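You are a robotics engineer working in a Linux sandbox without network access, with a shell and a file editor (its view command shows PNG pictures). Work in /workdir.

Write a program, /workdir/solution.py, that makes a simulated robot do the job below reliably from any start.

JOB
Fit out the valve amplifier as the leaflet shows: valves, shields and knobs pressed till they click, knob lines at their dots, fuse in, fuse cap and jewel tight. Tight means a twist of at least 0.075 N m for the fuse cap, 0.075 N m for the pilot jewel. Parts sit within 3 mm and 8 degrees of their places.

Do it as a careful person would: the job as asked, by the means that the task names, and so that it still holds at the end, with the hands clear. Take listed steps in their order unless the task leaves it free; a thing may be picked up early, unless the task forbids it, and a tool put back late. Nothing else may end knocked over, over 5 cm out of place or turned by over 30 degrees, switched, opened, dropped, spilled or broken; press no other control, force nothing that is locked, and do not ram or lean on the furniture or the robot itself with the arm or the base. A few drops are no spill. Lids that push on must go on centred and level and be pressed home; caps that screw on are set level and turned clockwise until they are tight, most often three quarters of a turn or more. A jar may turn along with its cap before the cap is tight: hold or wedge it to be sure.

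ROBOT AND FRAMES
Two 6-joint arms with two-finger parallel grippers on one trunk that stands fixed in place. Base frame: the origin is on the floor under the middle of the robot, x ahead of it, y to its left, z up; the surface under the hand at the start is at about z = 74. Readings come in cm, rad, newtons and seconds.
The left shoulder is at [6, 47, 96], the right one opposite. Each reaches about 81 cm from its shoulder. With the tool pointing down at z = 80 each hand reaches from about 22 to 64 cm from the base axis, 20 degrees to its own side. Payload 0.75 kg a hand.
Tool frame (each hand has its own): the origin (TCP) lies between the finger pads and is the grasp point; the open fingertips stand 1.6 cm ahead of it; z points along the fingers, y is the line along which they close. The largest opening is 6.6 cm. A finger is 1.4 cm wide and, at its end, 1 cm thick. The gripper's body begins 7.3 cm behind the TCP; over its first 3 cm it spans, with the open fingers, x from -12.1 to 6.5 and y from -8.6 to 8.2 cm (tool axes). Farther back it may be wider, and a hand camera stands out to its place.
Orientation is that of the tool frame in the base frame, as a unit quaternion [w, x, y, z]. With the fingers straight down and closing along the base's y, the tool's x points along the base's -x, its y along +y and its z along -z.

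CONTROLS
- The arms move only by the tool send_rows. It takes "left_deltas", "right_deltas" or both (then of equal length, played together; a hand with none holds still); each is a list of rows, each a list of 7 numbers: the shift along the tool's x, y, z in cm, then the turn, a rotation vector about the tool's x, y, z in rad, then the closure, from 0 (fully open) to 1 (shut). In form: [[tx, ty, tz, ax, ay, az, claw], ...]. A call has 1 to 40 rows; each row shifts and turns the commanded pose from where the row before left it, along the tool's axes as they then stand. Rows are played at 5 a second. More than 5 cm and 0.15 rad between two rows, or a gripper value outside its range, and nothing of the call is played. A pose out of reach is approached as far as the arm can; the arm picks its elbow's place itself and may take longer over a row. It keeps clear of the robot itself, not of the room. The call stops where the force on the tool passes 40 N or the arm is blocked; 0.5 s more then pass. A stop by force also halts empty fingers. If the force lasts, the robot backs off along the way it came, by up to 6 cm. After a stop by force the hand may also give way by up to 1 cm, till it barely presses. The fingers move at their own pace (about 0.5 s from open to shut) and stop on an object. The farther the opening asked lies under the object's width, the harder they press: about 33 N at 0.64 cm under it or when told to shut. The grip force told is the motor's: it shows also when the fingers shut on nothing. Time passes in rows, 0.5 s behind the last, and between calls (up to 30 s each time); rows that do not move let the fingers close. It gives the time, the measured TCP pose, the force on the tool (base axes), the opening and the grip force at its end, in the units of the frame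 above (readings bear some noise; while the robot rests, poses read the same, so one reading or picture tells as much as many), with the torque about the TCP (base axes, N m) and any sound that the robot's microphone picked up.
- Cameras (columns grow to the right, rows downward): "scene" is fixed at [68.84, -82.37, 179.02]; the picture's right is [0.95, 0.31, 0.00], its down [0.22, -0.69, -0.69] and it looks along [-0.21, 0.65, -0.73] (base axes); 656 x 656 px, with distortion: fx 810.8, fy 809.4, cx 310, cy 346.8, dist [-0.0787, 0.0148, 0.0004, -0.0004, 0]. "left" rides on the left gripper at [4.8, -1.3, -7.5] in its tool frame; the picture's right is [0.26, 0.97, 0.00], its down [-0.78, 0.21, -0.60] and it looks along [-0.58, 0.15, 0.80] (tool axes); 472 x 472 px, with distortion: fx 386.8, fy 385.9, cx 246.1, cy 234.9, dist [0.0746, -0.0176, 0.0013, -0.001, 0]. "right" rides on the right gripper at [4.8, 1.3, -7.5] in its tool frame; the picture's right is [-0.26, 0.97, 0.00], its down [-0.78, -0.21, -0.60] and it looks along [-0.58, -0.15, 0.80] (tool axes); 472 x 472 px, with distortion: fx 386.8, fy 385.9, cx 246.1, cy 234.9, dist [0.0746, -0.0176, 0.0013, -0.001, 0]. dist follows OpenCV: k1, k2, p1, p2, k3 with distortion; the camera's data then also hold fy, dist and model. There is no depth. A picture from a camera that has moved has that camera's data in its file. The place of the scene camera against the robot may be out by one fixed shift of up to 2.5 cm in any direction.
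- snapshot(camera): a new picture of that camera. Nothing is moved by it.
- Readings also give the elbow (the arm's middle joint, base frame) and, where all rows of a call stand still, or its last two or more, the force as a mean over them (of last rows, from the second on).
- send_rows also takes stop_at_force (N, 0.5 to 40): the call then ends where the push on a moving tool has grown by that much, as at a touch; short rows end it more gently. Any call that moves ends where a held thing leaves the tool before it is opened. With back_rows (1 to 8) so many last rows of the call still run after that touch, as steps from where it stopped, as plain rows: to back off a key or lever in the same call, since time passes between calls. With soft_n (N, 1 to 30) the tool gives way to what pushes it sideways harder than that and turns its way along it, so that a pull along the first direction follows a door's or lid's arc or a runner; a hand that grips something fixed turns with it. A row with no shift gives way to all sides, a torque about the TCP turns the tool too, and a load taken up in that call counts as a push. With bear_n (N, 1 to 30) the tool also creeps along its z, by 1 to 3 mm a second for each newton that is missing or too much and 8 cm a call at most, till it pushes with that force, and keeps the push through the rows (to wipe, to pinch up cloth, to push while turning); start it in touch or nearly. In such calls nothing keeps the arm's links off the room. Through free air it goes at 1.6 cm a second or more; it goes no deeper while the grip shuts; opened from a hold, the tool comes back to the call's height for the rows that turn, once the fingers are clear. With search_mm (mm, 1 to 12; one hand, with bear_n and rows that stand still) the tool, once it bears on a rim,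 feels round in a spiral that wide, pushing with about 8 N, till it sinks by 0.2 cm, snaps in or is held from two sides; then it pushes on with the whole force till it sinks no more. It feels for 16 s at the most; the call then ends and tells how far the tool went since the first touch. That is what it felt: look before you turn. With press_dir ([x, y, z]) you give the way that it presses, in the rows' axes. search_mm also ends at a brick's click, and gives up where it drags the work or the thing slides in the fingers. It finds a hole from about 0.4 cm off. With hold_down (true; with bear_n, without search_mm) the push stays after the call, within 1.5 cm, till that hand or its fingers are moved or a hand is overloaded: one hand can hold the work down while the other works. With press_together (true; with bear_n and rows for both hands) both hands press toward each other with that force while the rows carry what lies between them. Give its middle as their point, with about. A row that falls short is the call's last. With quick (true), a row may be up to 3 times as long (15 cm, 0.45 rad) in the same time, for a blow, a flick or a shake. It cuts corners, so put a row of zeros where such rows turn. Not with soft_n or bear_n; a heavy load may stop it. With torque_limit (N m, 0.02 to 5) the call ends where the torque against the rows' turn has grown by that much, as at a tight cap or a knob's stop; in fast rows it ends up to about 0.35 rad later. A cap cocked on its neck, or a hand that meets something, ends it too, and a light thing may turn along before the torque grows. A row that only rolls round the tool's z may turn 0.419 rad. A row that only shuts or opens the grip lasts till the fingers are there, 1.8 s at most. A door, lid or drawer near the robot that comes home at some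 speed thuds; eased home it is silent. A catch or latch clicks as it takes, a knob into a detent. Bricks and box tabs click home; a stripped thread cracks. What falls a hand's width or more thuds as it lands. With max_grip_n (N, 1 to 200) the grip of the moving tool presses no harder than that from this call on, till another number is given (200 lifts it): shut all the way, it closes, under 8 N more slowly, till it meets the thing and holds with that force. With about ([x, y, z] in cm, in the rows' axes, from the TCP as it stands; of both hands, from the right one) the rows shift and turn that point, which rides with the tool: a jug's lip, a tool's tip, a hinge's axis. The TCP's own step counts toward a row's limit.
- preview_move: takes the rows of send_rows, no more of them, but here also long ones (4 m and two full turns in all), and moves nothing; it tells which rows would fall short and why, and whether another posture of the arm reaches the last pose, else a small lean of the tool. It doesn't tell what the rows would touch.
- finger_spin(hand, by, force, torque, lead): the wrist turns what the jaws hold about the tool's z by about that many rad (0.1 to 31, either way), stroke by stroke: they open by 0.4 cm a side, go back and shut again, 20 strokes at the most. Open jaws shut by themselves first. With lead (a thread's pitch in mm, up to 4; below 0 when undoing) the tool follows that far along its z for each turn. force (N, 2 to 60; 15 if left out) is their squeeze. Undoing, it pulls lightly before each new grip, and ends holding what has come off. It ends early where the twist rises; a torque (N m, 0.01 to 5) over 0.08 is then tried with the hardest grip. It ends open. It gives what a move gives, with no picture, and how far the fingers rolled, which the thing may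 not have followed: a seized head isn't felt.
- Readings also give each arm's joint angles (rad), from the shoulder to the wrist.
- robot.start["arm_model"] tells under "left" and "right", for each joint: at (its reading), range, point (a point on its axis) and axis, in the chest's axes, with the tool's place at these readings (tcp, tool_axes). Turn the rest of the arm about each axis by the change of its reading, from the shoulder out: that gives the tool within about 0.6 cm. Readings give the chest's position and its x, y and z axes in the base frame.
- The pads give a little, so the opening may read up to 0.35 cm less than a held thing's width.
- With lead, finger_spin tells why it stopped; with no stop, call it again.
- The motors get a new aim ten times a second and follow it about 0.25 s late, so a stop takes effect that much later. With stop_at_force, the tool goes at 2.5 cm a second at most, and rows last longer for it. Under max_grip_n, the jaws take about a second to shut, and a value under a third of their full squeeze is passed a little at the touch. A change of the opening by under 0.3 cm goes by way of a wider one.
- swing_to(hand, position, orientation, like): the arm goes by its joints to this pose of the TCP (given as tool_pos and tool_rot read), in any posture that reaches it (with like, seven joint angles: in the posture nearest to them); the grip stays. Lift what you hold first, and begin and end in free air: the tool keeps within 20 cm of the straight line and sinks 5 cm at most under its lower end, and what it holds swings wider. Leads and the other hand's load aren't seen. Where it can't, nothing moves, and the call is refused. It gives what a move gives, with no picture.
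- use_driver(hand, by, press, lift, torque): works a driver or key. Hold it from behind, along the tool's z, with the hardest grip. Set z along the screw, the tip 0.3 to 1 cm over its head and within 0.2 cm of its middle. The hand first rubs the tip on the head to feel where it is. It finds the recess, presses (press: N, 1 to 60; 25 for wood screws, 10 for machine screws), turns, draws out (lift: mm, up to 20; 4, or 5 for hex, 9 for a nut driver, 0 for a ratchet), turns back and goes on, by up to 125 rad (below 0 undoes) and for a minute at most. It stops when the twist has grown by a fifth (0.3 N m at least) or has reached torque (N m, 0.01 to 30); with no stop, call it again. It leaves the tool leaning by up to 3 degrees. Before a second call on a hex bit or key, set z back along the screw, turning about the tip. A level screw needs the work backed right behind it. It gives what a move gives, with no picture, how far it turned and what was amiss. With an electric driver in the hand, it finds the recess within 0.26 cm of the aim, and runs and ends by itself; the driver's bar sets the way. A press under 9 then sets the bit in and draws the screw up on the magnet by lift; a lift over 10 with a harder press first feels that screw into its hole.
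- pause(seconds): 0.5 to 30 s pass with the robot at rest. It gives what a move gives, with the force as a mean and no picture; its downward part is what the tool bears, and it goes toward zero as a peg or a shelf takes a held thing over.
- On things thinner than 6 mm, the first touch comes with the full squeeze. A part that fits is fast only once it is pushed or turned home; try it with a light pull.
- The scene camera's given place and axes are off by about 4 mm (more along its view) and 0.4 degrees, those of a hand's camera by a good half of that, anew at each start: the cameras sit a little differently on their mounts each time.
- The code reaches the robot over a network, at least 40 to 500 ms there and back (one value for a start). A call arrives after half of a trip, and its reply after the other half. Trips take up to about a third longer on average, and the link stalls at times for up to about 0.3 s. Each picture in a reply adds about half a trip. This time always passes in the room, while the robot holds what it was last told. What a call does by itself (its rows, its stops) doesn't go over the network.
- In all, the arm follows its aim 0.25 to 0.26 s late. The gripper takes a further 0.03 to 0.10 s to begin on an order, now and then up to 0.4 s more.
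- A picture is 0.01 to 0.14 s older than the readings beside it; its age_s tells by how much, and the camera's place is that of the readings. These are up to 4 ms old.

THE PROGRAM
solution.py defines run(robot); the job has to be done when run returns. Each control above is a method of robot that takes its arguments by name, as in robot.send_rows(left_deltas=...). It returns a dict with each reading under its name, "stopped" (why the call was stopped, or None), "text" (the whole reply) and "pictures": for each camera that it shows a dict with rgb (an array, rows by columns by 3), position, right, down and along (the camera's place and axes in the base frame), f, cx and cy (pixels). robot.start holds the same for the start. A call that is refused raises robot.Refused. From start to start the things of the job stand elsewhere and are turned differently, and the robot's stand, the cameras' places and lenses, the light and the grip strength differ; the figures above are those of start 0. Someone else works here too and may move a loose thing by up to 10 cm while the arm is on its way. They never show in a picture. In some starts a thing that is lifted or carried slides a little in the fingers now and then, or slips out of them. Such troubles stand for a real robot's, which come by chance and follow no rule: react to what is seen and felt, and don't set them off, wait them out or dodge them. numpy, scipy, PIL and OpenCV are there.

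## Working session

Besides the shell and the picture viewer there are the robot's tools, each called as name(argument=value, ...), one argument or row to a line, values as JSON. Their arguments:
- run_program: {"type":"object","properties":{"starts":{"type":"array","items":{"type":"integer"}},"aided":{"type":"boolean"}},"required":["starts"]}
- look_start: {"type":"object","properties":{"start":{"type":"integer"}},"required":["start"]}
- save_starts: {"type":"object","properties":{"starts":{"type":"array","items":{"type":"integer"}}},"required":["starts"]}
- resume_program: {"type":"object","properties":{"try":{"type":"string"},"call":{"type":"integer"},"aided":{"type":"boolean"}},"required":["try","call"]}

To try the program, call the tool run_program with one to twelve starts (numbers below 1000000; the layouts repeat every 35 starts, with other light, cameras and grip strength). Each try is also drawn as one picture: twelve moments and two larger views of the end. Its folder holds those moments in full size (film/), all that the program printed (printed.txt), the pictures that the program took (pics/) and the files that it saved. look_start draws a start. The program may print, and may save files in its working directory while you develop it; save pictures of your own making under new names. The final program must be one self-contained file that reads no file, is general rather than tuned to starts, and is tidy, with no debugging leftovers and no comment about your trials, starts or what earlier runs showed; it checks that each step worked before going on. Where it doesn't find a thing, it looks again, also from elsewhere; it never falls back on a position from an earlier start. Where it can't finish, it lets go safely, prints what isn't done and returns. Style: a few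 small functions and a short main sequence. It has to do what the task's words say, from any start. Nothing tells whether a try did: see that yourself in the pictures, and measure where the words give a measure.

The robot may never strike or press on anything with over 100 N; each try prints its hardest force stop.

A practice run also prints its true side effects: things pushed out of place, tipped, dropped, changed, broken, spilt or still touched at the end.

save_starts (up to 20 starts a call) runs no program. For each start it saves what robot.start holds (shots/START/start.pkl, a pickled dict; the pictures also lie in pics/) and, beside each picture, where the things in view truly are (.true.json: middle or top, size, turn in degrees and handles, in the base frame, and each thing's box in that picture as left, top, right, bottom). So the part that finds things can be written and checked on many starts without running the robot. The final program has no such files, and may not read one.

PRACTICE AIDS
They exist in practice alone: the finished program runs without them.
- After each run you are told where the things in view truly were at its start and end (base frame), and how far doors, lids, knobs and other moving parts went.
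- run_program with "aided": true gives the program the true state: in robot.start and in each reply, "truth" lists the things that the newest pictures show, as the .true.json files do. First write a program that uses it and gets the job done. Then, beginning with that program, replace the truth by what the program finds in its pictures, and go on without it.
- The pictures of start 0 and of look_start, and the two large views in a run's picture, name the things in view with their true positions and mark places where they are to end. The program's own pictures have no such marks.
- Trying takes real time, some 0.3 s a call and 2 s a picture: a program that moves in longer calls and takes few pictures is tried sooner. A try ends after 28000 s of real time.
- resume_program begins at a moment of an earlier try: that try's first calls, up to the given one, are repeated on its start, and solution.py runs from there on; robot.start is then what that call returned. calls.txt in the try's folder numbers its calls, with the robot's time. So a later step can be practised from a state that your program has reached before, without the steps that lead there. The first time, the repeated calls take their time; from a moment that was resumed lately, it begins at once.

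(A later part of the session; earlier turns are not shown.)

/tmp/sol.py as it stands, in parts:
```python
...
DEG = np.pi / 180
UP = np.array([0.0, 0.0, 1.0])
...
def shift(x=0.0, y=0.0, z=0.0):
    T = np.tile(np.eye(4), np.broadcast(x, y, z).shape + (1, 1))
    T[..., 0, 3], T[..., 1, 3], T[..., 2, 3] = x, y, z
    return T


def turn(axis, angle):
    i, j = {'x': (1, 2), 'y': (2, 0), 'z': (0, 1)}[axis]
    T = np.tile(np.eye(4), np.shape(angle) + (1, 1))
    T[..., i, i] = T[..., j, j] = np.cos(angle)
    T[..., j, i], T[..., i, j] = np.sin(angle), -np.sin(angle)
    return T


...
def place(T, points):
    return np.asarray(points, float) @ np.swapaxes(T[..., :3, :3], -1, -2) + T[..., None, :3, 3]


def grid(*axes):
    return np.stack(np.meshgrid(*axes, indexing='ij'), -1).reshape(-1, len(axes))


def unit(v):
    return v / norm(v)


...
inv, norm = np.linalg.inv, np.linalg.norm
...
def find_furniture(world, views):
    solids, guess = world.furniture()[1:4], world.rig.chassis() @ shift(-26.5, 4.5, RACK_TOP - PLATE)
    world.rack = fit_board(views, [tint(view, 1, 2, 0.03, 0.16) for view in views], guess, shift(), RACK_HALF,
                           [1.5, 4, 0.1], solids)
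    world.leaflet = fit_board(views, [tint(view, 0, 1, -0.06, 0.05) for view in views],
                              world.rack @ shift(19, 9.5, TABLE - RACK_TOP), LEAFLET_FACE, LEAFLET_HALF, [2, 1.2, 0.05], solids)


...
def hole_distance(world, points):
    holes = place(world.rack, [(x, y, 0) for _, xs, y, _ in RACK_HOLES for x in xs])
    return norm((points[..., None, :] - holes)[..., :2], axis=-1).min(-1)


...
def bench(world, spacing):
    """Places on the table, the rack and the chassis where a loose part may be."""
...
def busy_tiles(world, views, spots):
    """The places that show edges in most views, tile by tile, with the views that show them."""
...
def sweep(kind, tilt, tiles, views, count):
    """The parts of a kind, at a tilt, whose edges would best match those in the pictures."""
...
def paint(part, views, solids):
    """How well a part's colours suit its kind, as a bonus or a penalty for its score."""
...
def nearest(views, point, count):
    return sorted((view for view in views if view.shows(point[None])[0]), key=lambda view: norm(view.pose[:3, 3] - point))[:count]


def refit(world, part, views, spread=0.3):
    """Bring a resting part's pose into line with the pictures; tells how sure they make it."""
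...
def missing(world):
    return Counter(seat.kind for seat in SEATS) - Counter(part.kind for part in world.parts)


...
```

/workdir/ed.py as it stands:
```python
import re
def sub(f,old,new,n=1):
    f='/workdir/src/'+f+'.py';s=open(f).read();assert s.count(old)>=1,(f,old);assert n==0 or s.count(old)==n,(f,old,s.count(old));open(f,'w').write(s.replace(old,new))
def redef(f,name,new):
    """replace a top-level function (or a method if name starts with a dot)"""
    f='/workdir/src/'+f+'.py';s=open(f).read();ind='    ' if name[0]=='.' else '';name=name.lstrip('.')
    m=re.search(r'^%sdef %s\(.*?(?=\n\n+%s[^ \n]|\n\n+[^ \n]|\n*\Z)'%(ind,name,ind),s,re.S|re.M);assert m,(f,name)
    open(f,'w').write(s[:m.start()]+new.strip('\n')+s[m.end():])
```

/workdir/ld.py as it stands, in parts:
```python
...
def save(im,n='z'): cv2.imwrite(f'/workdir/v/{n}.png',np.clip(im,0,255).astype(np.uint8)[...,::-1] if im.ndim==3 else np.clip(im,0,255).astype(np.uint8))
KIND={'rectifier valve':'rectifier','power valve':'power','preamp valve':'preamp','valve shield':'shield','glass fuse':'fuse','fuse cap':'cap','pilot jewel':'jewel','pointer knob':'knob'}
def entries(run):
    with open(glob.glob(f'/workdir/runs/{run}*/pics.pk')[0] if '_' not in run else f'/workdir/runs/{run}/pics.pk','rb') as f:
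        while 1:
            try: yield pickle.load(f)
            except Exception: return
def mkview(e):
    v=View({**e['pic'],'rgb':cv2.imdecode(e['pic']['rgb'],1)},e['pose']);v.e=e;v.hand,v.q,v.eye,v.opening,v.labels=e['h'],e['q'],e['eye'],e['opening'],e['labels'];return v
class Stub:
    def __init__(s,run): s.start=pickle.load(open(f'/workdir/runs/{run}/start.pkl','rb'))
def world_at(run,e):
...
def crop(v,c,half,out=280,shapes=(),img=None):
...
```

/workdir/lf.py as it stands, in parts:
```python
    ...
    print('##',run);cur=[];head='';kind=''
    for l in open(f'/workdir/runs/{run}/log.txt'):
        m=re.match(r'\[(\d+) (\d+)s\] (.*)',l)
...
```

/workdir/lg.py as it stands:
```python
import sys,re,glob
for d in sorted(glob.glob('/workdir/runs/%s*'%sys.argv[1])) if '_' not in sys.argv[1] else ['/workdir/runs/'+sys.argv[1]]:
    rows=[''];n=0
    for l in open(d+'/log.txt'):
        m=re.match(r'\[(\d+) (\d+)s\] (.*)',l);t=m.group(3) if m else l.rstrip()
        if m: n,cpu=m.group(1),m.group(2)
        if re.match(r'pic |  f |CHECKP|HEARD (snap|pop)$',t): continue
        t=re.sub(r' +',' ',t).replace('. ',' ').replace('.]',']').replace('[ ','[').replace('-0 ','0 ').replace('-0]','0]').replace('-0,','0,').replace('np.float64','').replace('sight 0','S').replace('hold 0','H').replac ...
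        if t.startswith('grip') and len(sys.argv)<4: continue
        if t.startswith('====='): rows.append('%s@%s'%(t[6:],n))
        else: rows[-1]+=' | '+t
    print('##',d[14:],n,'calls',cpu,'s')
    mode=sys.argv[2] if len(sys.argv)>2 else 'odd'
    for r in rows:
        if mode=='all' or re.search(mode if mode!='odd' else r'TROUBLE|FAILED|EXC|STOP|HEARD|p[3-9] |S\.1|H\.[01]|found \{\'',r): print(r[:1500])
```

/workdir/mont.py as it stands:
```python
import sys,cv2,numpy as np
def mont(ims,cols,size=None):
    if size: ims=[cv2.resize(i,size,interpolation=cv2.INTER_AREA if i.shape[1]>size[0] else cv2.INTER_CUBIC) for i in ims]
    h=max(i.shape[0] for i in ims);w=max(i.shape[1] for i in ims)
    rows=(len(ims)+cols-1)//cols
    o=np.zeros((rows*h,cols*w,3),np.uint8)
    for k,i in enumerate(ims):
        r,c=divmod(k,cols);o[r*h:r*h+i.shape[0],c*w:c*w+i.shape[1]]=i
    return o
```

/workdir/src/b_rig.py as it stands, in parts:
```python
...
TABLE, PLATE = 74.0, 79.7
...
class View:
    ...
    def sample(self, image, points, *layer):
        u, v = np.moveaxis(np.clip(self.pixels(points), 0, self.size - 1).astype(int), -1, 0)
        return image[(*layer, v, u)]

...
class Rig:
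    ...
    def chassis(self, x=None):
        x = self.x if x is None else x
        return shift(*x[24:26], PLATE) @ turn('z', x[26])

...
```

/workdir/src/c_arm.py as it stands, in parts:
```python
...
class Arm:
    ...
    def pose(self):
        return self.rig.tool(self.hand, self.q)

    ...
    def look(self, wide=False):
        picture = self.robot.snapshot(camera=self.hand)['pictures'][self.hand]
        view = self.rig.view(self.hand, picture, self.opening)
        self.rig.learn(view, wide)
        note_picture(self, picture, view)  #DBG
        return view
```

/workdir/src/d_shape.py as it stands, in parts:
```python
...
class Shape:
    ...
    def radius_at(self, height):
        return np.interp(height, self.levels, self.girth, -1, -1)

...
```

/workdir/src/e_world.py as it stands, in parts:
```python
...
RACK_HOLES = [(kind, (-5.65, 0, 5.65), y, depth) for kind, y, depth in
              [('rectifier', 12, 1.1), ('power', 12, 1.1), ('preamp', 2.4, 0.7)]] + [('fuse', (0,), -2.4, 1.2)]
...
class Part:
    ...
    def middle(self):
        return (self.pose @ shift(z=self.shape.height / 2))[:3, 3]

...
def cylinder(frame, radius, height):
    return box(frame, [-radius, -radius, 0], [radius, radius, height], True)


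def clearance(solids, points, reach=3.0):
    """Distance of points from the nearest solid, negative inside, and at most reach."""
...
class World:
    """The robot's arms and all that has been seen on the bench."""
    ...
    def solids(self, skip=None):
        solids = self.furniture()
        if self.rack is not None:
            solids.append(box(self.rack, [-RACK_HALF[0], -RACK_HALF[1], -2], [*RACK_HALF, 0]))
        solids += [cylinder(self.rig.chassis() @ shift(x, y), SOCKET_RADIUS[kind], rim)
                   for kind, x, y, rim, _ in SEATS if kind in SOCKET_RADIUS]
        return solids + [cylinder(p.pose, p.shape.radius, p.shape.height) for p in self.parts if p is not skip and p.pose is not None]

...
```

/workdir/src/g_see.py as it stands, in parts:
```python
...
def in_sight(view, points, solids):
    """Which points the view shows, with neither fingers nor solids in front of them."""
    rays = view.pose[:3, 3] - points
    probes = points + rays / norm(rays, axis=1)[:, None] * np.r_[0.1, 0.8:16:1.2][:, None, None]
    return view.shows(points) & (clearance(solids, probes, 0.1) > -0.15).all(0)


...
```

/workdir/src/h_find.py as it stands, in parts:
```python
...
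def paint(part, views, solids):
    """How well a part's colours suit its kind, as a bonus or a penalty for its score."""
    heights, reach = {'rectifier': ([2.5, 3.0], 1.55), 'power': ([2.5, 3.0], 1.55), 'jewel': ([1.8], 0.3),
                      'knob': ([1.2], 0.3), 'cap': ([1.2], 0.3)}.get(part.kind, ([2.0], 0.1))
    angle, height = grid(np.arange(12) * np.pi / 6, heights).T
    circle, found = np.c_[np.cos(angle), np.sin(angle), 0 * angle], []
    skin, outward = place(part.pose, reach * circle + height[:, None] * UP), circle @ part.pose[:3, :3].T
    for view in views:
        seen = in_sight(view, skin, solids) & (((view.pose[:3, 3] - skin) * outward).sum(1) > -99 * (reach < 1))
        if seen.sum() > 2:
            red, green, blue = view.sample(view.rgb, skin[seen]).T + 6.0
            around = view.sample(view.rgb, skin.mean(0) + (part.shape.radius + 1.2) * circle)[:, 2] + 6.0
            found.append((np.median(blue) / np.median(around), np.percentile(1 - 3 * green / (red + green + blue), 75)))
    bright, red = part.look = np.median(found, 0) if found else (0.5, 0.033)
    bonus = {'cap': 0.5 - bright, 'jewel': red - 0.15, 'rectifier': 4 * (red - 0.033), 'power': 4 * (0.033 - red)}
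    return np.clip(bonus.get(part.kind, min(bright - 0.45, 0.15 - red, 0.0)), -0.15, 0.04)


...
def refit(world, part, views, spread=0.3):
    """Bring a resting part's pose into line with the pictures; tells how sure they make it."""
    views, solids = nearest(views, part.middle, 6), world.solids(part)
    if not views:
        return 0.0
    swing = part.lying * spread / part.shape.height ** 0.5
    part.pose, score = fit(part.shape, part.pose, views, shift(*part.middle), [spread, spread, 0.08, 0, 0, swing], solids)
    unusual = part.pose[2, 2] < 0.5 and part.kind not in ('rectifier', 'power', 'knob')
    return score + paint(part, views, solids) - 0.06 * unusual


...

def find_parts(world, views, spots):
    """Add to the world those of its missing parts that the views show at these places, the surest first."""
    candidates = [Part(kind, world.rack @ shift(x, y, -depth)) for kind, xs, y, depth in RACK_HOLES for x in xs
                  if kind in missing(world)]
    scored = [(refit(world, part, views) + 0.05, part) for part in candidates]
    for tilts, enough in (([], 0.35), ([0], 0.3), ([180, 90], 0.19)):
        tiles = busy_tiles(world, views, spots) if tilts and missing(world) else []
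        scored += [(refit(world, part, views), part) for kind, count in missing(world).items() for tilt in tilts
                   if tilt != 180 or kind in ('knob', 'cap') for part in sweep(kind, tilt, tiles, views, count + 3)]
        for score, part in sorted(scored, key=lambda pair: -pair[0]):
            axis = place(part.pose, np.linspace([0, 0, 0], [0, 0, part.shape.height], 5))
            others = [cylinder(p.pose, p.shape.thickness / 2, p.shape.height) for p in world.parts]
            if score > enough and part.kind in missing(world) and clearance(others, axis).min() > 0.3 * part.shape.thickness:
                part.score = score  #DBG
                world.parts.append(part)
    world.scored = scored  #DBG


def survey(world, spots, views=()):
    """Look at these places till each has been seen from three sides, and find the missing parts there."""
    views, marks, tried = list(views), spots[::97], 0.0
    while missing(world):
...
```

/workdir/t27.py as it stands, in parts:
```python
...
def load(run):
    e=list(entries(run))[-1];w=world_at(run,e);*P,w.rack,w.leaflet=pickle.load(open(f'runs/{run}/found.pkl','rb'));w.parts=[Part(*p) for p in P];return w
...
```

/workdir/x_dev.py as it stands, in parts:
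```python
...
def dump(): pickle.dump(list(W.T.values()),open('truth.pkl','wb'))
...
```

```bash
cd /workdir && for s in 0 1 34 2 3; do stat -c '%y %n' runs/032_start$s/start.pkl runs/032_start$s/log.txt; done | cut -c12-19,36-; python lg.py 032_start34 all | cut -c1-700 | tail -9; python lg.py 032_start2 all | cut -c1-800
```

```text
12:54:00 runs/032_start0/start.pkl
12:59:44 runs/032_start0/log.txt
12:53:42 runs/032_start1/start.pkl
13:11:47 runs/032_start1/log.txt
12:53:42 runs/032_start34/start.pkl
13:17:40 runs/032_start34/log.txt
12:53:41 runs/032_start2/start.pkl
13:38:43 runs/032_start2/log.txt
12:53:41 runs/032_start3/start.pkl
12:53:41 runs/032_start3/log.txt
5 preamp@494 | 5.2 r45/3.9 | S.44 [2 0 -1] e3,1,-1 t0/0 | H.35 [-1 2 -1] e0,-1,1 t1/1 | p0 -1,-1,1 snap
6 shield@527 | 7.0 l52/5.3 | 6.2 l0/4.4>r22/3.4 | S.21 [-2 1 0] e-1,0,1 t0/0 | H.31 [-1 1 0] e-2,0,1 t1/0 | 3.6 r22/3.4 | S.34 [2 0 0] e4,-1,0 t0/0 | H.22 [2 1 -4] e-2,0,2 t4/1 | p0 0,0,2 snap
7 shield@582 | 6.5 l0/4.4>r-22/3.4 | S.32 [-3 -2 1] e-1,0,1 t0/0 | H.29 [-1 1 0] e-1,0,3 t1/1 | 3.8 r-22/3.4 | S.32 [-1 2 0] e1,1,0 t0/0 | H.27 [0 2 0] e0,1,1 t1/1 | p0 1,0,0 snap
8 shield@641 | 6.5 l0/4.4>r30/3.4 | S.22 [-3 -2 1] e0,0,1 t0/0 | H.30 [-2 2 0] e-2,1,1 t1/1 | 3.9 r30/3.4 | S.37 [3 0 1] e5,-1,1 t0/0 | H.42 [2 -1 1] e0,-1,1 t0/1 | p0 0,1,9  | p1 1,1,9  | p2 0,0,1 snap
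9 fuse@717 | 4.8 l22/2.6 | S.27 [2 -2 0] e5,-1,1 t0/0 | TROUBLE the fingers missed the fuse | searched {} [('knob', (0.3), 'e1,0,1 t90/90'), ('fuse', (0.59), 'e0,-1,1 t0/0')] | 4.8 l22/2.6 | S.37 [0 0 0] e0,-1,0 t0/0 | H.53 [-1 1 0] e0,0,2 t0/1 | p0 0,0,-2 
10 cap@772 | 5.0 r38/1.2 | S.51 [-1 -3 2] | H.46 [1 -1 2] | p0 1,1,9  | p1 -1,1,9  | p2 1,1,10  | p3 -1,-1,6  | pull -0.03 | twists 59:8/9/9 60:-1/10/7 60:0/3/0 60:22/-1/-2 59:12/11/8 60:0/2/0 59:10/11/10 60:1/2/6 59:3/1/2 60:-1/3/1 60:-4/10/9 59:17/7/8 59:-1/10/11 59:3/12/16 60:29/2/4 59:-3/17/17 58:36/31/28 59:37/27/26 58:65/20/24 59:44/25/27 58:28/27/26 58:54/17/24 59:57/33/28
11 jewel@962 | 4.9 r15/0.9 | S.32 [-1 -2 0] | H.28 [2 -1 0] | p0 1,1,3  | pull 0.00 | twists 59:0/12/8 59:7/11/8 59:0/12/8 60:0/4/0 59:10/7/6 59:-2/7/0 59:8/2/0 60:0/1/2 59:8/12/8 59:4/4/0 60:5/4/0 59:6/5/0 59:2/11/8 59:7/5/2 60:12/0/-2 59:-3/0/-1 59:22/14/8 59:27/17/16 59:20/13/9 58:30/18/18 59:31/23/18 59:21/17/10 59:28/18/15
12 knob@1135 | TROUBLE no way to take the knob to its seat | FAILED
13 knob@1137 | 12.7 r-90/1.1L>r-45/1.1 | S.26 [0 0 -1] e2,1,0 t90/90 | H.29 [1 0 0] e0,0,-1 t90/90 | 9.0 r-45/1.1 | 9.0 r-45/1.1 | S.37 [0 0 1] e1,1,1 t90/87 | H.16 [0 1 1] e-1,-1,12 t1/4 | line -66.0 0.46 | TROUBLE the hand finds no room at the knob | TROUBLE the hand finds no room at the knob | TROUBLE the hand finds no room at the knob | FAILED | END
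## 032_start2 2259 calls 107 s
 | found {} [('kno', 0.35), ('pow', 0.34), ('shi', 0.33), ('pre', 0.22)]
0 rectifier@52 | 4.4 r30/7.3 | S.36 [1 0 -1] e2,-1,0 t0/0 | H.16 [-5 3 7] e-1,1,1 t6/1 | p0 -1,-1,11  | p1 0,0,11  | p2 0,0,10  | p3 1,1,11  | p4 2,0,11  | p5 1,1,10  | p6 -1,-1,10  | p7 1,2,11  | H.20 [5 0 -6] e-1,1,-1 t6/9 | p8 0,2,10  | p9 2,-1,11  | p10 -3,-3,1 snap
1 power@202 | 6.4 l-8/4.3>r30/4.3 | S.35 [0 0 1] e3,-1,2 t0/0 | H.33 [0 2 0] e1,2,2 t0/0 | 3.8 r30/4.3 | S.38 [1 0 -2] e4,0,-1 t0/0 | H.26 [5 2 -6] e-2,0,2 t7/1 | p0 0,0,1 snap
2 power@258 | 7.5 l15/6.1>r30/6.1 | S.34 [0 0 0] e2,-1,1 t0/0 | H.33 [1 1 -2] e1,2,0 t3/1 | 4.8 r30/6.1 | S.41 [0 1 -2] e3,0,-1 t0/0 | H.41 [3 2 -3] e-1,-1,1 t4/1 | p0 0,0,1 snap
3 preamp@319 | 5.6 r45/3.9 | S.42 [2 -1 -1] e5,0,-1 t0/0 | H.30 [-1 3 0] e0,-1,1 t1/1 | p0 0,-1,1 snap
4 preamp@355 | 2.8 r8/3.0 | S.31 [0 -2 1] e2,0,2 t0/0 | H.27 [-2 2 0] e-2,1,4 t0/0 | p0 -2,0,4 snap
5 preamp@389 | 3.0 r15/3.9 | S.35 [1 -2 0] e2,0,0 t0/0 | H.13 [0 0 1] e0,1,0 t1/0 | p0 -1,1,0 snap
6 shield@424 | 3.3 r22/4.4 | S.39 [0 -2 0] e2,-1,1 t0/0 | H.47 [-2 1 3] e-3,0,1 t2/1 | p0 -7,-3,20  | p1 1,1,4  | H.32 [-3 2 3] e-3,0,-1 t3/2 | p2 1,2,5  | H.46 [-4 3 5] e-2,0,1 t5/3 | p3 0,1,8  | p4 0,0,9  | p5 -1,0,1 snap
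7 shield@518 | 3.3 r22/3.4 | S.31 [3 -2 -2] e4,0,-1 t0/0 | H.23 [-3 3 2] e-1,1,1 t1/1 | p0 0,2,8  | p1 2,1,8  | p2 1,0,8  | p3 2,0,8  | p4 1,1,0 snap
8 shield@592 | 3.3 r22/3.4 | S.40 [-1 -2 0] e1,0,1 t0/0 | H.39 [1 -1 2] e0,0,0 t1/1 | p0 0,2,8  | p1 0,1,0 snap
9 fuse@633 | 4.2 r-8/2.6 | S.44 [-2 -2 0] e0,-1,0 t0/0 | H.32 [1 1 0] e-2,1,0 t1/1 | p0 -1,0,0 
10 cap@666 | 3.9 r22/1.2 | S.44 [2 1 -1] | H.28 [0 1 -1] | p0 1,1,9  | p1 0,1,9  | p2 0,1,9  | p3 1,1,9  | p4 0,1,9  | p5 1,1,9  | p6 0,1,9  | p7 1,1,9  | H.31 [0 0 0] | p8 0,0,9  | p9 0,0,9  | p10 1,0,9  | p11 0,0,9  | p12 -1,0,9  | p13 0,0,9  | p14 0,0,9  | p15 -1,-1,9  | H.36 [2 -1 -1] | p16 -1,-1,5  | pull 0.05 | twists 60:0/-2/2 60:3/1/6 60:5/22/10 60:0/7/7 60:5/15/9 60:-3/-7/3 60:-1/-3/3 60:11/8/3 60:3/3/5 60:7/8/4 60:9/23/10 60:-2/-4/3 60:23/9/9 59:0/3/5 60:7/19/11 60:-3/10/0 59:37/22/18 59:29/19/19 59:25/0/12 59:42/6/9 59:51/28/19 59:24/27/15 59:26/7/8
11 jewel@990 | 3.7 r0/0.9 | S.28 [2 2 0] | H.32 [1 -2 0] | p0 0,1,2  | pull 0.06 | STOP stopped in row 9 (right hand): the held thing left the tool | twists 59:6/-2/3 59:15/13/8 59:3/7/5 59:4/2/3 60:4/-2/0 60:0/7/5 59:9/-2/3 58:11/14/14 60:6/2/0 60:3/0/0 59:6/5/5 59:0/4/5 59:0/0/1 60:5/1/3 59:14/10/8 60:-1/0/0 59:22/14/14 26:-11/-6/-6X 60:10/7/10 60:4/6/11 60:-6/0/3 59:9/2/3 60:4/2/4
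12 knob@1165 | 3.2 r0/1.1 | S.41 [2 1 -1] e3,1,0 t0/0 | H.19 [4 -2 0] e2,1,-4 t0/90 | line 57.0 0.01 | H.17 [0 0 0] e1,0,-4 t0/90 | p0 0,1,7  | H.14 [0 0 0] e2,-1,-4 t1/90 | p1 1,1,7  | p2 1,0,7  | p3 0,-1,7  | p4 1,1,7  | H.16 [0 -3 1] e2,-2,-6 t1/90 | p5 -1,1,4  | H.18 [0 0 0] e2,-2,-6 t1/90 | p6 -1,0,5  | H.17 [0 0 0] e2,-2,-6 t0/90 | p7 0,0,4  | H.15 [0 -3 0] e3,-2,-9 t1/90 | p8 0,-2,2  | H.14 [0 0 0] e3,-2,-9 t0/90 | p9 -1,-1,2  | H.16 [0 1 0] e2,-2,-8 t1/90 | p10 1,-1,3  | H.15 [1 1 0] e4,-3,-7 t1/90 | p11 -7,-1,-1  | H.15 [0 -2 0] e3,-4,-9 t0/90 | p12 -7,-1,-4  | H.15 [0 -2 0] e2,-3,-11 t0/90 | p13 0,1,-1  | H.17 [0 -1 0] e2,-4,-12 t0/90 | p14 -6,-1,-5  | H.15 [0 -1 0] e3,-4,-11 t0/90 | p15 0,1,-1  | H.15 [0 2 0] e2,-4,-10 t0/89 | p16 -9,-2,-11  | H.14 [0 -1 0] e3,-5,-11 t0/89 | p17
13 knob@1780 | 3.4 r0/1.1 | S.38 [1 0 1] e2,1,1 t0/0 | H.35 [-1 0 0] e0,0,1 t0/0 | line 114.0 1.55 | H.40 [0 -1 0] e0,0,0 t1/0 | p0 0,0,0 snap | dot 41 1.59 9 true 42 | twists 40:0/4/-2 snappop | dot 1 1.00 9 true 1
14 knob@1843 | 3.4 r0/1.1 | S.19 [4 -2 -1] e5,1,-2 t0/90 | H.13 [-1 0 0] e4,1,-4 t0/90 | line 14.0 0.01 | H.15 [1 -1 1] e4,-1,-4 t0/90 | p0 -3,-4,3  | H.15 [0 1 0] e5,-1,-3 t0/90 | p1 1,1,8  | p2 1,1,8  | p3 1,1,8  | p4 1,1,8  | p5 -4,-5,3  | H.15 [0 -1 -1] e5,-1,-4 t2/90 | p6 -3,-5,2  | H.15 [0 1 0] e5,-2,-4 t0/90 | p7 1,1,8  | H.13 [0 1 -1] e4,-2,-2 t1/90 | p8 -3,-5,5  | H.14 [0 -1 0] e4,-2,-3 t0/90 | p9 1,1,8  | p10 1,1,8  | p11 -3,-6,3  | H.16 [1 -1 0] e5,-2,-4 t0/90 | p12 -6,-6,-5  | H.13 [-1 1 -1] e4,-2,-3 t1/90 | p13 -4,-5,4  | H.14 [0 1 1] e4,-2,-2 t1/90 | p14 -2,-1,8  | p15 -1,0,9  | H.15 [0 0 0] e4,-2,-2 t1/90 | p16 1,0,9  | p17 0,0,9  | p18 -4,-5,5  | H.16 [0 1 0] e3,-1,-1 t0/89 | p19 -1,-1,9  | p20 1,0,10  | p21 -1,-2,9  | p22 -2,2,10  | p23 -2,0,9  | TROUBLE the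 knob did not g
```

```bash
cd /workdir && export OMP_NUM_THREADS=1 && cat t23.py; grep -n "grip" runs/032_start2/log.txt | sed -n '15,20p'; python - <<'EOF'
from ld import *
d=pickle.load(open('runs/032_start0/s.ck','rb'))
for k,p,s in d['parts']: print(k,Part(k,p).middle.round(1),p[2,2].round(1))
print([(i,e['h'][0],e['labels']) for i,e in enumerate(entries('032_start0'))])
EOF
```

```text
from t22 import *
for run in sorted(glob.glob('runs/02[23]_*'))[int(sys.argv[1])::2]:
    run=run[5:];w,V,true=setup2(run);t=time.time();S=bench(w,.33);find_parts(w,V,S[S[:,2]<PLATE]);o=[]
    for p in w.parts:
        n=min(true,key=lambda q:norm((q.middle-p.middle)[:2]));d=norm((n.middle-p.middle));ok=n.kind==p.kind and d<1 and abs(n.pose[2,2]-p.pose[2,2])<.3
        o.append('%s%s %.2f%s'%(p.kind[:3],{1:'',0:'L',-1:'I'}[round(p.pose[2,2])],p.score,('(%.2f)'%p.look[1] if p.shape.height>7 else '')+('' if ok else '?' if p.kind in('cap','jewel') and d>1 else ' WRONG%s'%place(inv(w.rack),p.middle[None])[0].round(1))))
    F=sorted([(round(s,2),p.kind[:3],round(p.pose[2,2])) for s,p in w.scored if min(norm((q.middle-p.middle)[:2])-q.lying*q.shape.height/2 for q in w.parts)>2])[::-1][:3]
    print(run,'%.0fs'%(time.time()-t),dict(missing(w)),', '.join(o),'FALSE',F)
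    pickle.dump([(p.kind,p.pose) for p in w.parts]+[w.rack,w.leaflet],open(f'runs/{run}/found.pkl','wb'))
449:[1176 76s] grip 1.61 31.9 [-0. -2. -0.]
779:[1738 93s] grip 2.05 31.8 [-1.  1.  0.]
806:[1790 96s] grip 1.97 32.0 [-0.  2. -1.]
839:[1852 99s] grip 1.61 31.6 [-0. -0.  1.]
fuse [40.4 11.2 76.1] 1.0
preamp [39.9 18.6 77.7] 1.0
preamp [43.9 14.7 77.6] 1.0
power [58.5 26.8 78.1] 1.0
shield [47.3 18.1 78.8] 1.0
shield [38.5 24.8 77.2] 1.0
cap [36.5 15.2 76.7] 1.0
jewel [41.   3.9 76.7] 1.0
knob [28.7  2.1 74.9] 1.0
power [54.7 17.5 78.5] 1.0
shield [51.3 14.1 78.7] 1.0
knob [29.7  8.4 76.5] 1.0
knob [35.5 -3.9 74.8] 1.0
preamp [47.8 10.7 77.7] 1.0
knob [33.1 11.8 76.5] 1.0
knob [37.1  7.8 76.5] 1.0
[(0, 'r', 0), (1, 'r', 14), (2, 'r', 17), (3, 'r', 14), (4, 'r', 14), (5, 'r', 9), (6, 'l', 17), (7, 'l', 15), (8, 'l', 12), (9, 'l', 12), (10, 'l', 0), (11, 'l', 0), (12, 'l', 0), (13, 'l', 8), (14, 'l', 0), (15, 'l', 0), (16, 'l', 0), (17, 'l', 0), (18, 'l', 0), (19, 'l', 0), (20, 'r', 0), (21, 'l', 0), (22, 'l', 0), (23, 'l', 0), (24, 'l', 15), (25, 'l', 0), (26, 'l', 0), (27, 'l', 12), (28, 'l', 0), (29, 'r', 12), (30, 'l', 0), (31, 'r', 0), (32, 'l', 0), (33, 'l', 0), (34, 'l', 0), (35, 'l', 13), (36, 'l', 0), (37, 'l', 0), (38, 'l', 0), (39, 'r', 0), (40, 'l', 4), (41, 'r', 0), (42, 'l', 0), (43, 'l', 0), (44, 'l', 0), (45, 'l', 0), (46, 'l', 2), (47, 'l', 3), (48, 'l', 0), (49, 'l', 0), (50, 'l', 0)]
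```

```bash
cd /workdir && export OMP_NUM_THREADS=1 && cat t22.py; cat > t33.py <<'EOF'
from ld import *
run='032_start0';E=list(entries(run))[:23];d=pickle.load(open(f'runs/{run}/s.ck','rb'));w=World(Stub(run));w.rig.x=d['x'];w.rack,w.leaflet=d['rack'],d['leaflet']
V=[mkview(e) for e in E if e['n']<=51];print(len(V));ims=[]
for k in ('power','rectifier'):
    p=Part(k,w.rack@shift(5.65,12,-1.1));s=refit(w,p,V);print(k,p.middle,s,p.look,paint(p,nearest(V,p.middle,6),w.solids()))
    ims+=[crop(v,p.middle,7,230,[(p.shape,p.pose)] if k=='rectifier' else []) for v in nearest(V,p.middle,6)]
save(mont(ims,6))
EOF
python t33.py
```

```text
from t18 import *
def setup2(run):
    w,V=setup(run);T=pickle.load(open(f'runs/{run}/truth.pkl','rb'));ch=[t for t in T if 'chassis' in t['name']][0]
    G=w.rig.chassis()@inv(shift(*ch['centre'])@turn('z',ch['yaw']*DEG))
    for p in w.parts: p.pose=G@p.pose
    true=w.parts;w.parts=[];find_furniture(w,V);return w,V,true
if __name__=='__main__':
    run=sys.argv[1];w,V,true=setup2(run);t=time.time();tiles=busy_tiles(w,V,[(-27,21),(-21,29)]);print(len(tiles),sum(len(t[0]) for t in tiles),time.time()-t)
    im=np.zeros((560,640,3),np.uint8)
    px=lambda P:(place(inv(w.rack),P)[:,:2]*[10,-10]+[320,310]).astype(int)
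    for s,_ in tiles:
        for u in px(s): cv2.circle(im,tuple(map(int,u)),1,(150,150,150))
    for p in true: cv2.circle(im,tuple(map(int,px(p.middle[None])[0])),5,(0,255,0))
    save(mont([im,np.pad(V[14].rgb*(0.4+.6*V[14].busy[...,None]),((0,88),(0,168),(0,0))).astype(np.uint8)],2))
    for k,tilt,yaws in [(k,0,[0]) for k in SHAPES]+[('knob',180,[0]),('knob',90,np.arange(0,360,20)),('power',90,np.arange(0,360,10))]:
        t=time.time();F=sorted(sum([sweep(SHAPES[k],resting(k,tilt,y*DEG),tiles) for y in yaws],[]),key=lambda f:-f[0]);out=[];P=[]
        for s,pose in F:
            p=Part(k,pose)
            if any(norm(p.middle-q.middle)<1.8 for q in P): continue
            P.append(p);n=min(true,key=lambda q:norm((q.middle-p.middle)[:2]));d=norm((n.middle-p.middle)[:2]);out.append('%.2f %s'%(s,n.kind[:3]+'%.1f'%d if d<1.5 else '-'))
            if len(P)>7: break
        print(k,tilt,'%.1fs'%(time.time()-t),' | '.join(out))
22
power [54.66 17.51 78.49] 0.2844587436168164 [0.34 0.03] 0.04
rectifier [54.67 17.52 79.16] 0.2662505008824561 [0.35 0.03] -0.04898989500422307
```

View /workdir/v/z.png

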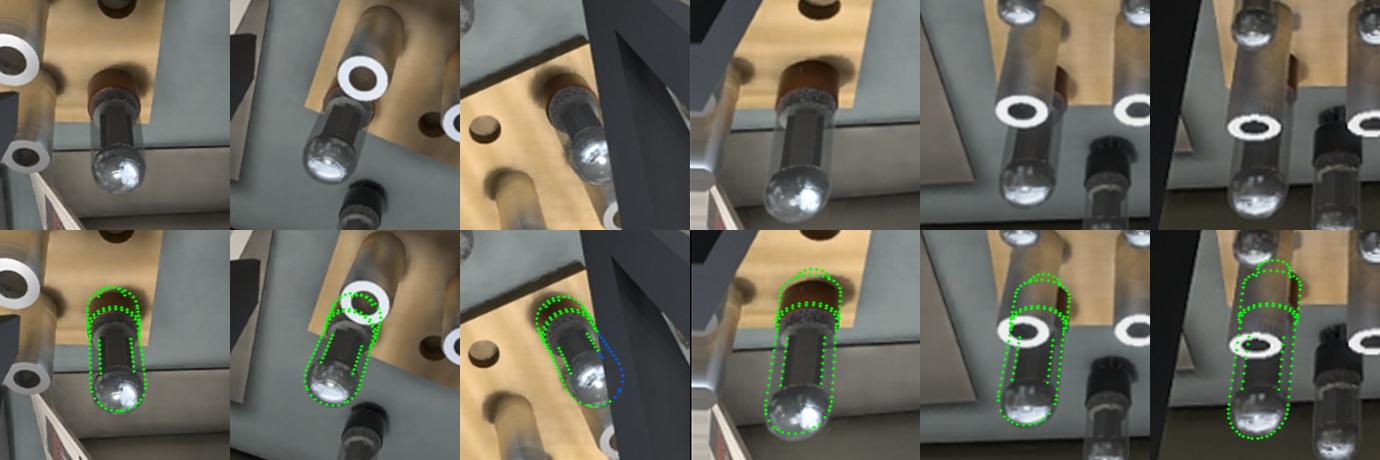

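```bash
cd /workdir && export OMP_NUM_THREADS=1 && python - <<'EOF'
from ed import *
sub('h_find','''    bright, red = part.look = np.median(found, 0) if found else (0.5, 0.033)
''','''    bright, red = np.percentile(found, [50, 75], axis=0).diagonal() if found else (0.5, 0.033)
    part.look = bright, red  #DBG
''')
sub('h_find','''    return score + paint(part, views, solids) - 0.06 * unusual''','''    return score + paint(part, views, solids) - 0.06 * unusual + 0.05 * (hole_distance(world, part.pose[:3, 3]) < 0.5)''')
redef('h_find','find_parts','''
def find_parts(world, views, spots):
    """Add to the world those of its missing parts that the views show at these places, the surest first."""
    def wanted(part):
        axis = place(part.pose, np.linspace([0, 0, 0], [0, 0, part.shape.height], 5))
        others = [cylinder(p.pose, p.shape.thickness / 2, p.shape.height) for p in world.parts]
        return part.kind in missing(world) and clearance(others, axis).min() > 0.3 * part.shape.thickness

    candidates = [Part(kind, world.rack @ shift(x, y, -depth)) for kind, xs, y, depth in RACK_HOLES for x in xs]
    for tilts, enough in (([], 0.38), ([0], 0.33), ([], 0.28), ([180, 90], 0.19)):
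        tiles = busy_tiles(world, views, spots) if tilts and missing(world) else []
        candidates += [part for kind, count in missing(world).items() for tilt in tilts
                       if tilt != 180 or kind in ('knob', 'cap') for part in sweep(kind, tilt, tiles, views, count + 3)]
        scored = sorted(((refit(world, part, views), part) for part in filter(wanted, candidates)), key=lambda pair: -pair[0])
        candidates = [part for score, part in scored if score > 0.08]
        for score, part in scored:
            if score > enough and wanted(part):
                part.score = score  #DBG
                world.parts.append(part)
        world.scored = scored or world.scored  #DBG
''')
EOF
cat > t34.py <<'EOF'
from ld import *
def survey_of(run):
    ck=f'runs/{run}/s.ck';E=list(entries(run));w=World(Stub(run))
    n=int([l for l in open(f'runs/{run}/log.txt') if 'found' in l or 'CHECKP' in l][0][1:].split()[0]) if os.path.exists(ck) else 999
    E=[e for e in E if e['n']<=n];w.rig.x=E[-1]['x'].copy();V=[mkview(e) for e in E if e['labels'] or e['n']>E[9]['n']]
    T={}
    for e in E:
        for t in e['truth'] or []: T[t['name'],tuple(np.round(t['centre']))]=t
    for t in pickle.load(open(f'runs/{run}/start.pkl','rb'))['truth']: T[t['name'],tuple(np.round(t['centre']))]=t
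    T=list(T.values());ch=[t for t in T if 'chassis' in t['name']][0];G=w.rig.chassis()@inv(shift(*ch['centre'])@turn('z',ch['yaw']*DEG))
    return w,V,[(KIND[t['name']],place(G,[t['centre']])[0],t.get('tilt',0)) for t in T if t['name'] in KIND]
def judge(w,true):
    o=[]
    for p in w.parts:
        k,c,t=min(true,key=lambda q:norm(q[1]-p.middle));d=norm(c-p.middle);ok=k==p.kind and d<1 and abs(np.cos(t*DEG)-p.pose[2,2])<.3
        if not ok and not(p.kind in('cap','jewel') and d>1) or p.score<.27 or p.shape.height>7: o.append('%s%s %.2f%s%s'%(p.kind[:3],{1:'',0:'L',-1:'I'}[round(p.pose[2,2])],p.score,'(%.2f)'%p.look[1] if p.shape.height>7 else '','' if ok else '?' if p.kind in('cap','jewel') and d>1 else ' WRONG%s'%place(inv(w.rack),p.middle[None])[0].round(1)))
    F=sorted([(round(s,2),p.kind[:3],round(p.pose[2,2])) for s,p in w.scored if min(norm((q.middle-p.middle)[:2])-q.lying*q.shape.height/2 for q in w.parts)>2])[::-1][:2]
    return '%s %s FALSE %s'%(dict(missing(w)),', '.join(o),str(F).replace('np.float64',''))
if __name__=='__main__':
    for run in sorted(sum([glob.glob('runs/'+p) for p in sys.argv[2:]],[]))[int(sys.argv[1])::2]:
        run=run[5:]
        if not os.path.exists(f'runs/{run}/pics.pk'): continue
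        w,V,true=survey_of(run);find_furniture(w,V);t=time.time();S=bench(w,.33);w.scored=[];find_parts(w,V,S[S[:,2]<PLATE]);print(run,'%.0fs'%(time.time()-t),judge(w,true),flush=True)
        pickle.dump([(p.kind,p.pose) for p in w.parts]+[w.rack,w.leaflet],open(f'runs/{run}/found.pkl','wb'))
EOF
(for i in 0 1; do python t34.py $i '022_*' '023_*' '032_*' > /tmp/s$i.txt 2>&1 & done; wait; cat /tmp/s0.txt /tmp/s1.txt | cut -c1-260)
```

```text
022_start1 31s {} pow 0.37(-0.00), pow 0.35(0.01), rec 0.33(0.08), shi 0.25 FALSE [((0.17), 'shi', 0), ((0.17), 'kno', 0)]
023_start14 37s {} pow 0.34(-0.00), pow 0.32(-0.01), recL 0.27(0.09) FALSE [((0.15), 'kno', 0), ((0.13), 'kno', 1)]
023_start20 38s {} rec 0.30(0.06), powL 0.36(0.00), powL 0.32(0.01) FALSE [((0.19), 'pow', 1), ((0.18), 'pow', 1)]
023_start27 35s {} rec 0.42(0.06), powL 0.33(0.01), pow 0.27(-0.01) FALSE [((0.19), 'kno', 0), ((0.17), 'pow', 0)]
023_start4 27s {} rec 0.38(0.07), pow 0.37(-0.01), powL 0.35(0.01) FALSE [((0.18), 'pow', 0), ((0.18), 'pow', 0)]
032_start0 31s {'cap': 1} pow 0.36(-0.01), rec 0.35(0.03), pow 0.33(-0.00), kno 0.29 WRONG[-5.7 -2.6  1.1], kno 0.27 FALSE [((0.25), 'kno', 1), ((0.21), 'kno', 0)]
032_start2 22s {} rec 0.46(0.07), pow 0.34(0.01), pow 0.34(0.01) FALSE [((0.16), 'pre', 1), ((0.13), 'pre', 1)]
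032_start34 26s {} pow 0.37(-0.00), rec 0.33(0.09), powL 0.36(0.02) FALSE [((0.21), 'kno', -1), ((0.19), 'pow', 1)]
022_start11 24s {} pow 0.41(-0.01), rec 0.40(0.09), pow 0.40(-0.01) FALSE [((0.24), 'kno', 0), ((0.24), 'kno', 0)]
023_start16 40s {} pow 0.43(0.00), powL 0.37(0.03), recL 0.31(0.11) FALSE [((0.19), 'pow', 1), ((0.19), 'pow', 1)]
023_start23 41s {} pow 0.40(0.01), rec 0.39(0.05), powL 0.41(0.02), pre 0.27 FALSE [((0.16), 'kno', 0), ((0.14), 'pow', 1)]
023_start34 34s {} pow 0.37(-0.01), rec 0.32(0.06), powL 0.42(0.01) FALSE [((0.28), 'kno', 0), ((0.27), 'kno', 0)]
023_start7 28s {} pow 0.46(0.02), pow 0.38(0.00), recL 0.42(0.12) FALSE [((0.17), 'rec', 0), ((0.15), 'rec', 1)]
032_start1 22s {} pow 0.40(-0.00), rec 0.38(0.07), pow 0.36(0.00) FALSE [((0.27), 'kno', 0), ((0.1), 'kno', -1)]
```

```bash
cd /workdir && export OMP_NUM_THREADS=1 && cat > t33.py <<'EOF'
from t34 import *
w,V,true=survey_of('032_start0');find_furniture(w,V);ims=[]
for k,P in pickle.load(open('runs/032_start0/found.pkl','rb'))[:-2]: w.parts.append(Part(k,P))
bad=[p for p in w.parts if norm(place(inv(w.rack),p.middle[None])[0,:2]-[-5.7,-2.6])<1][0];w.parts.remove(bad)
for k in ('knob','cap'):
    p=Part(k,bad.pose);s=refit(w,p,V);print(k,p.middle,s,p.look,paint(p,nearest(V,p.middle,6),w.solids()))
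ims+=[crop(v,p.middle,3,230,[(p.shape,p.pose)]) for v in nearest(V,p.middle,6)]
r=[p for p in w.parts if p.kind=='rectifier'][0]
for v in nearest(V,r.middle,6): paint(r,[v],w.solids(r));print(np.round(r.look,2),end=' ')
ims+=[crop(v,place(r.pose,[[0,0,2]])[0],3,230) for v in nearest(V,r.middle,6)]
save(mont(ims,6))
EOF
python t33.py
```

```text
knob [36.55 15.26 76.8 ] 0.2861790060997009 (np.float64(0.7225465940953324), np.float64(0.012289212432042174)) 0.0
cap [36.51 15.17 76.93] 0.2898539364337921 (np.float64(0.7458389563652721), np.float64(0.01079349286672266)) -0.15
[0.33 0.01] [0.91 0.01] [0.36 0.03] [0.25 0.05] [0.48 0.04] [0.55 0.02] 
```

View /workdir/v/z.png

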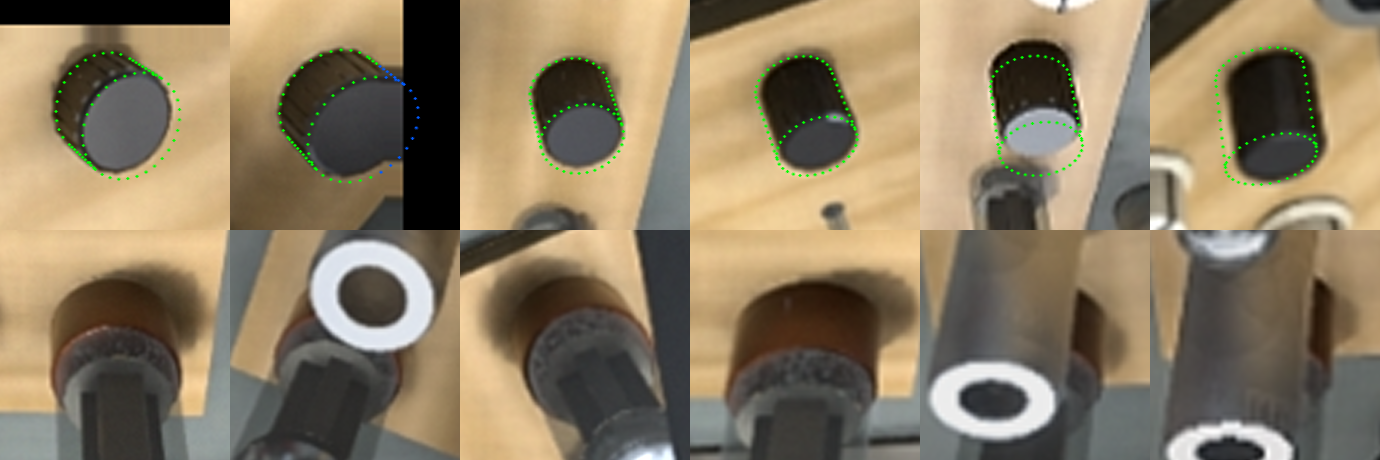

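```bash
cd /workdir && export OMP_NUM_THREADS=1 && cat > t35.py <<'EOF'
from t34 import *
from collections import defaultdict
R=defaultdict(list)
def feats(part,views,solids,heights):
    angle,height=grid(np.arange(16)*np.pi/8,heights).T;circle=np.c_[np.cos(angle),np.sin(angle),0*angle];out=[]
    skin=place(part.pose,(part.shape.radius_at(height)[:,None]-.05)*circle+height[:,None]*UP);outward=circle@part.pose[:3,:3].T
    for v in views:
        rays=v.pose[:3,3]-skin;f=(rays*outward).sum(1)/norm(rays,axis=1)
        seen=in_sight(v,skin,solids)&(f>max(.15,.6*f.max()))
        if seen.sum()>2:
            r,g,b=v.sample(v.rgb,skin[seen]).T+6.;ar=v.sample(v.rgb,skin.mean(0)+(part.shape.radius+1.2)*circle)+6.
            out.append((np.median(b)/np.median(ar[:,2]),np.median((r-g)/(r+g)),np.median(1-3*g/(r+g+b)),np.median(g)/np.median(ar[:,1])))
    return np.array(out).reshape(-1,4)
for run in sorted(glob.glob('runs/02[23]_*')+glob.glob('runs/032_*')):
    run=run[5:]
    if not os.path.exists(f'runs/{run}/found.pkl'): continue
    w,V,true=survey_of(run);*P,w.rack,w.leaflet=pickle.load(open(f'runs/{run}/found.pkl','rb'));w.parts=[Part(*p) for p in P]
    for p in w.parts:
        k=p.kind
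        if run=='032_start0' and norm(place(inv(w.rack),p.middle[None])[0,:2]-[-5.7,-2.6])<1: k='cap'
        H={'rectifier':[2,2.4,2.8],'power':[2,2.4,2.8],'cap':[.7,1.,1.3],'knob':[.7,1.,1.3],'jewel':[.5,.8,1.1]}.get(k)
        if H:
            f=feats(p,nearest(V,p.middle,6),w.solids(p),H);R[k].append(np.median(f,0) if len(f) else np.full(4,np.nan))
for k,v in R.items():
    v=np.array(v);print(k,len(v),np.isnan(v[:,0]).sum())
    for j in range(4): print('   ',j,np.nanpercentile(v[:,j],[0,10,50,90,100]).round(2))
EOF
python t35.py
```

```text
cap 14 0
    0 [0.17 0.19 0.2  0.24 0.25]
    1 [-0.06 -0.05  0.09  0.12  0.14]
    2 [-0.04 -0.03 -0.01 -0.01 -0.01]
    3 [0.18 0.19 0.21 0.25 0.26]
power 28 0
    0 [0.23 0.25 0.33 0.55 0.63]
    1 [-0.04 -0.04 -0.    0.09  0.11]
    2 [-0.03 -0.03 -0.01  0.01  0.02]
    3 [0.25 0.27 0.34 0.51 0.59]
jewel 14 0
    0 [0.53 0.56 0.59 0.63 0.66]
    1 [0.06 0.07 0.1  0.13 0.14]
    2 [-0.05 -0.04 -0.04 -0.02 -0.01]
    3 [0.59 0.59 0.62 0.66 0.68]
rectifier 14 0
    0 [0.23 0.24 0.27 0.55 0.59]
    1 [0.13 0.14 0.17 0.22 0.26]
    2 [0.   0.02 0.06 0.09 0.11]
    3 [0.31 0.32 0.35 0.76 0.78]
knob 69 0
    0 [0.48 0.58 0.72 1.29 1.86]
    1 [-0.    0.    0.03  0.08  0.12]
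    2 [-0.05 -0.04 -0.03 -0.02  0.  ]
    3 [0.5  0.59 0.74 1.43 2.  ]
```

```bash
cd /workdir && export OMP_NUM_THREADS=1 && python - <<'EOF'
from ed import *
redef('h_find','paint','''
def colours(part, views, solids, height, depth):
    """Brightness, brownness and redness of the side that a part shows, at a height and a depth under its skin."""
    angle, height = grid(np.arange(16) * np.pi / 8, height + np.array([-0.3, 0, 0.3])).T
    circle, found = np.c_[np.cos(angle), np.sin(angle), 0 * angle], []
    skin = place(part.pose, (1 - depth) * part.shape.radius_at(height)[:, None] * circle + height[:, None] * UP)
    for view in views:
        facing = circle @ unit(place(inv(part.pose), [view.pose[:3, 3]])[0])
        seen = in_sight(view, skin, solids) & ((facing > max(0.15, 0.6 * facing.max())) | (depth > 0.5))
        if seen.sum() > 2:
            red, green, blue = view.sample(view.rgb, skin[seen]).T + 6.0
            around = view.sample(view.rgb, skin.mean(0) + (part.shape.radius + 1.2) * circle)[:, 2] + 6.0
            rosy = 1 - 3 * green / (red + green + blue)
            found.append((np.median(blue) / np.median(around), np.median(rosy + (red - green) / (red + green)),
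                          np.percentile(rosy, 75)))
    return np.median(found, 0) if found else (0.4, 0.135, 0.1)


def paint(part, views, solids):
    """How well a part's colours suit its kind, as a bonus or a penalty for its score."""
    if part.kind in ('rectifier', 'power'):
        brown = colours(part, views, solids, 2.4, 0.03)[1]
        part.look = 0, brown  #DBG
        return np.clip((brown - 0.135) * (2 if part.kind == 'rectifier' else -2), -0.12, 0.04)
    bright, _, red = colours(part, views, solids, {'knob': 1.2, 'cap': 1.2, 'jewel': 1.7}.get(part.kind, 2.0), 0.7)
    if part.kind in ('knob', 'cap'):
        bright = colours(part, views, solids, 1.0, 0.05)[0]
    part.look = bright, red  #DBG
    bonus = {'cap': 0.38 - bright, 'jewel': red - 0.15}.get(part.kind, min(bright - 0.4, 0.15 - red, 0.0))
    return np.clip(bonus, -0.15, 0.04)
''')
EOF
(for i in 0 1; do python t34.py $i '022_*' '023_*' '032_*' > /tmp/s$i.txt 2>&1 & done; wait; cat /tmp/s0.txt /tmp/s1.txt | cut -c1-260)
```

```text
022_start1 33s {} pow 0.37(0.04), pow 0.35(-0.05), rec 0.33(0.17), shi 0.25 FALSE [((0.17), 'shi', 0), ((0.17), 'kno', 0)]
023_start14 36s {} pow 0.34(-0.04), pow 0.32(0.03), recL 0.27(0.30) FALSE [((0.15), 'kno', 0), ((0.13), 'kno', 1)]
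023_start20 37s {} rec 0.30(0.18), powL 0.36(-0.01), powL 0.32(-0.01) FALSE [((0.19), 'pow', 1), ((0.18), 'pow', 1)]
023_start27 36s {} rec 0.42(0.21), powL 0.33(0.03), pow 0.27(-0.01) FALSE [((0.19), 'kno', 0), ((0.17), 'pow', 0)]
023_start4 27s {} rec 0.38(0.22), pow 0.37(-0.06), powL 0.35(-0.00) FALSE [((0.23), 'pow', 0), ((0.18), 'pow', 0)]
032_start0 33s {'rectifier': 1} pow 0.39(0.10) WRONG[ 5.6 11.7  3. ], pow 0.36(-0.05), kno 0.27, kno 0.25 FALSE [((0.21), 'kno', 0), ((0.21), 'kno', 0)]
032_start2 22s {} rec 0.46(0.23), pow 0.34(0.01), pow 0.34(0.02) FALSE [((0.16), 'pre', 1), ((0.13), 'pre', 1)]
032_start34 26s {} pow 0.37(-0.04), rec 0.33(0.22), powL 0.36(-0.01) FALSE [((0.21), 'kno', -1), ((0.19), 'pow', 1)]
022_start11 25s {} pow 0.41(-0.02), rec 0.40(0.23), pow 0.40(-0.01) FALSE [((0.24), 'kno', 0), ((0.24), 'kno', 0)]
023_start16 39s {} pow 0.43(0.07), powL 0.37(0.01), recL 0.31(0.32) FALSE [((0.19), 'pow', 1), ((0.19), 'pow', 1)]
023_start23 41s {} pow 0.40(0.08), rec 0.39(0.17), powL 0.41(0.01), pre 0.27 FALSE [((0.16), 'kno', 0), ((0.14), 'pow', 1)]
023_start34 34s {} pow 0.37(-0.05), rec 0.32(0.15), powL 0.42(0.00) FALSE [((0.28), 'kno', 0), ((0.27), 'kno', 0)]
023_start7 28s {} pow 0.46(0.10), pow 0.38(-0.02), recL 0.42(0.37) FALSE []
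032_start1 22s {} pow 0.40(0.05), rec 0.38(0.18), pow 0.36(-0.06) FALSE [((0.27), 'kno', 0), ((0.16), 'kno', 0)]
```

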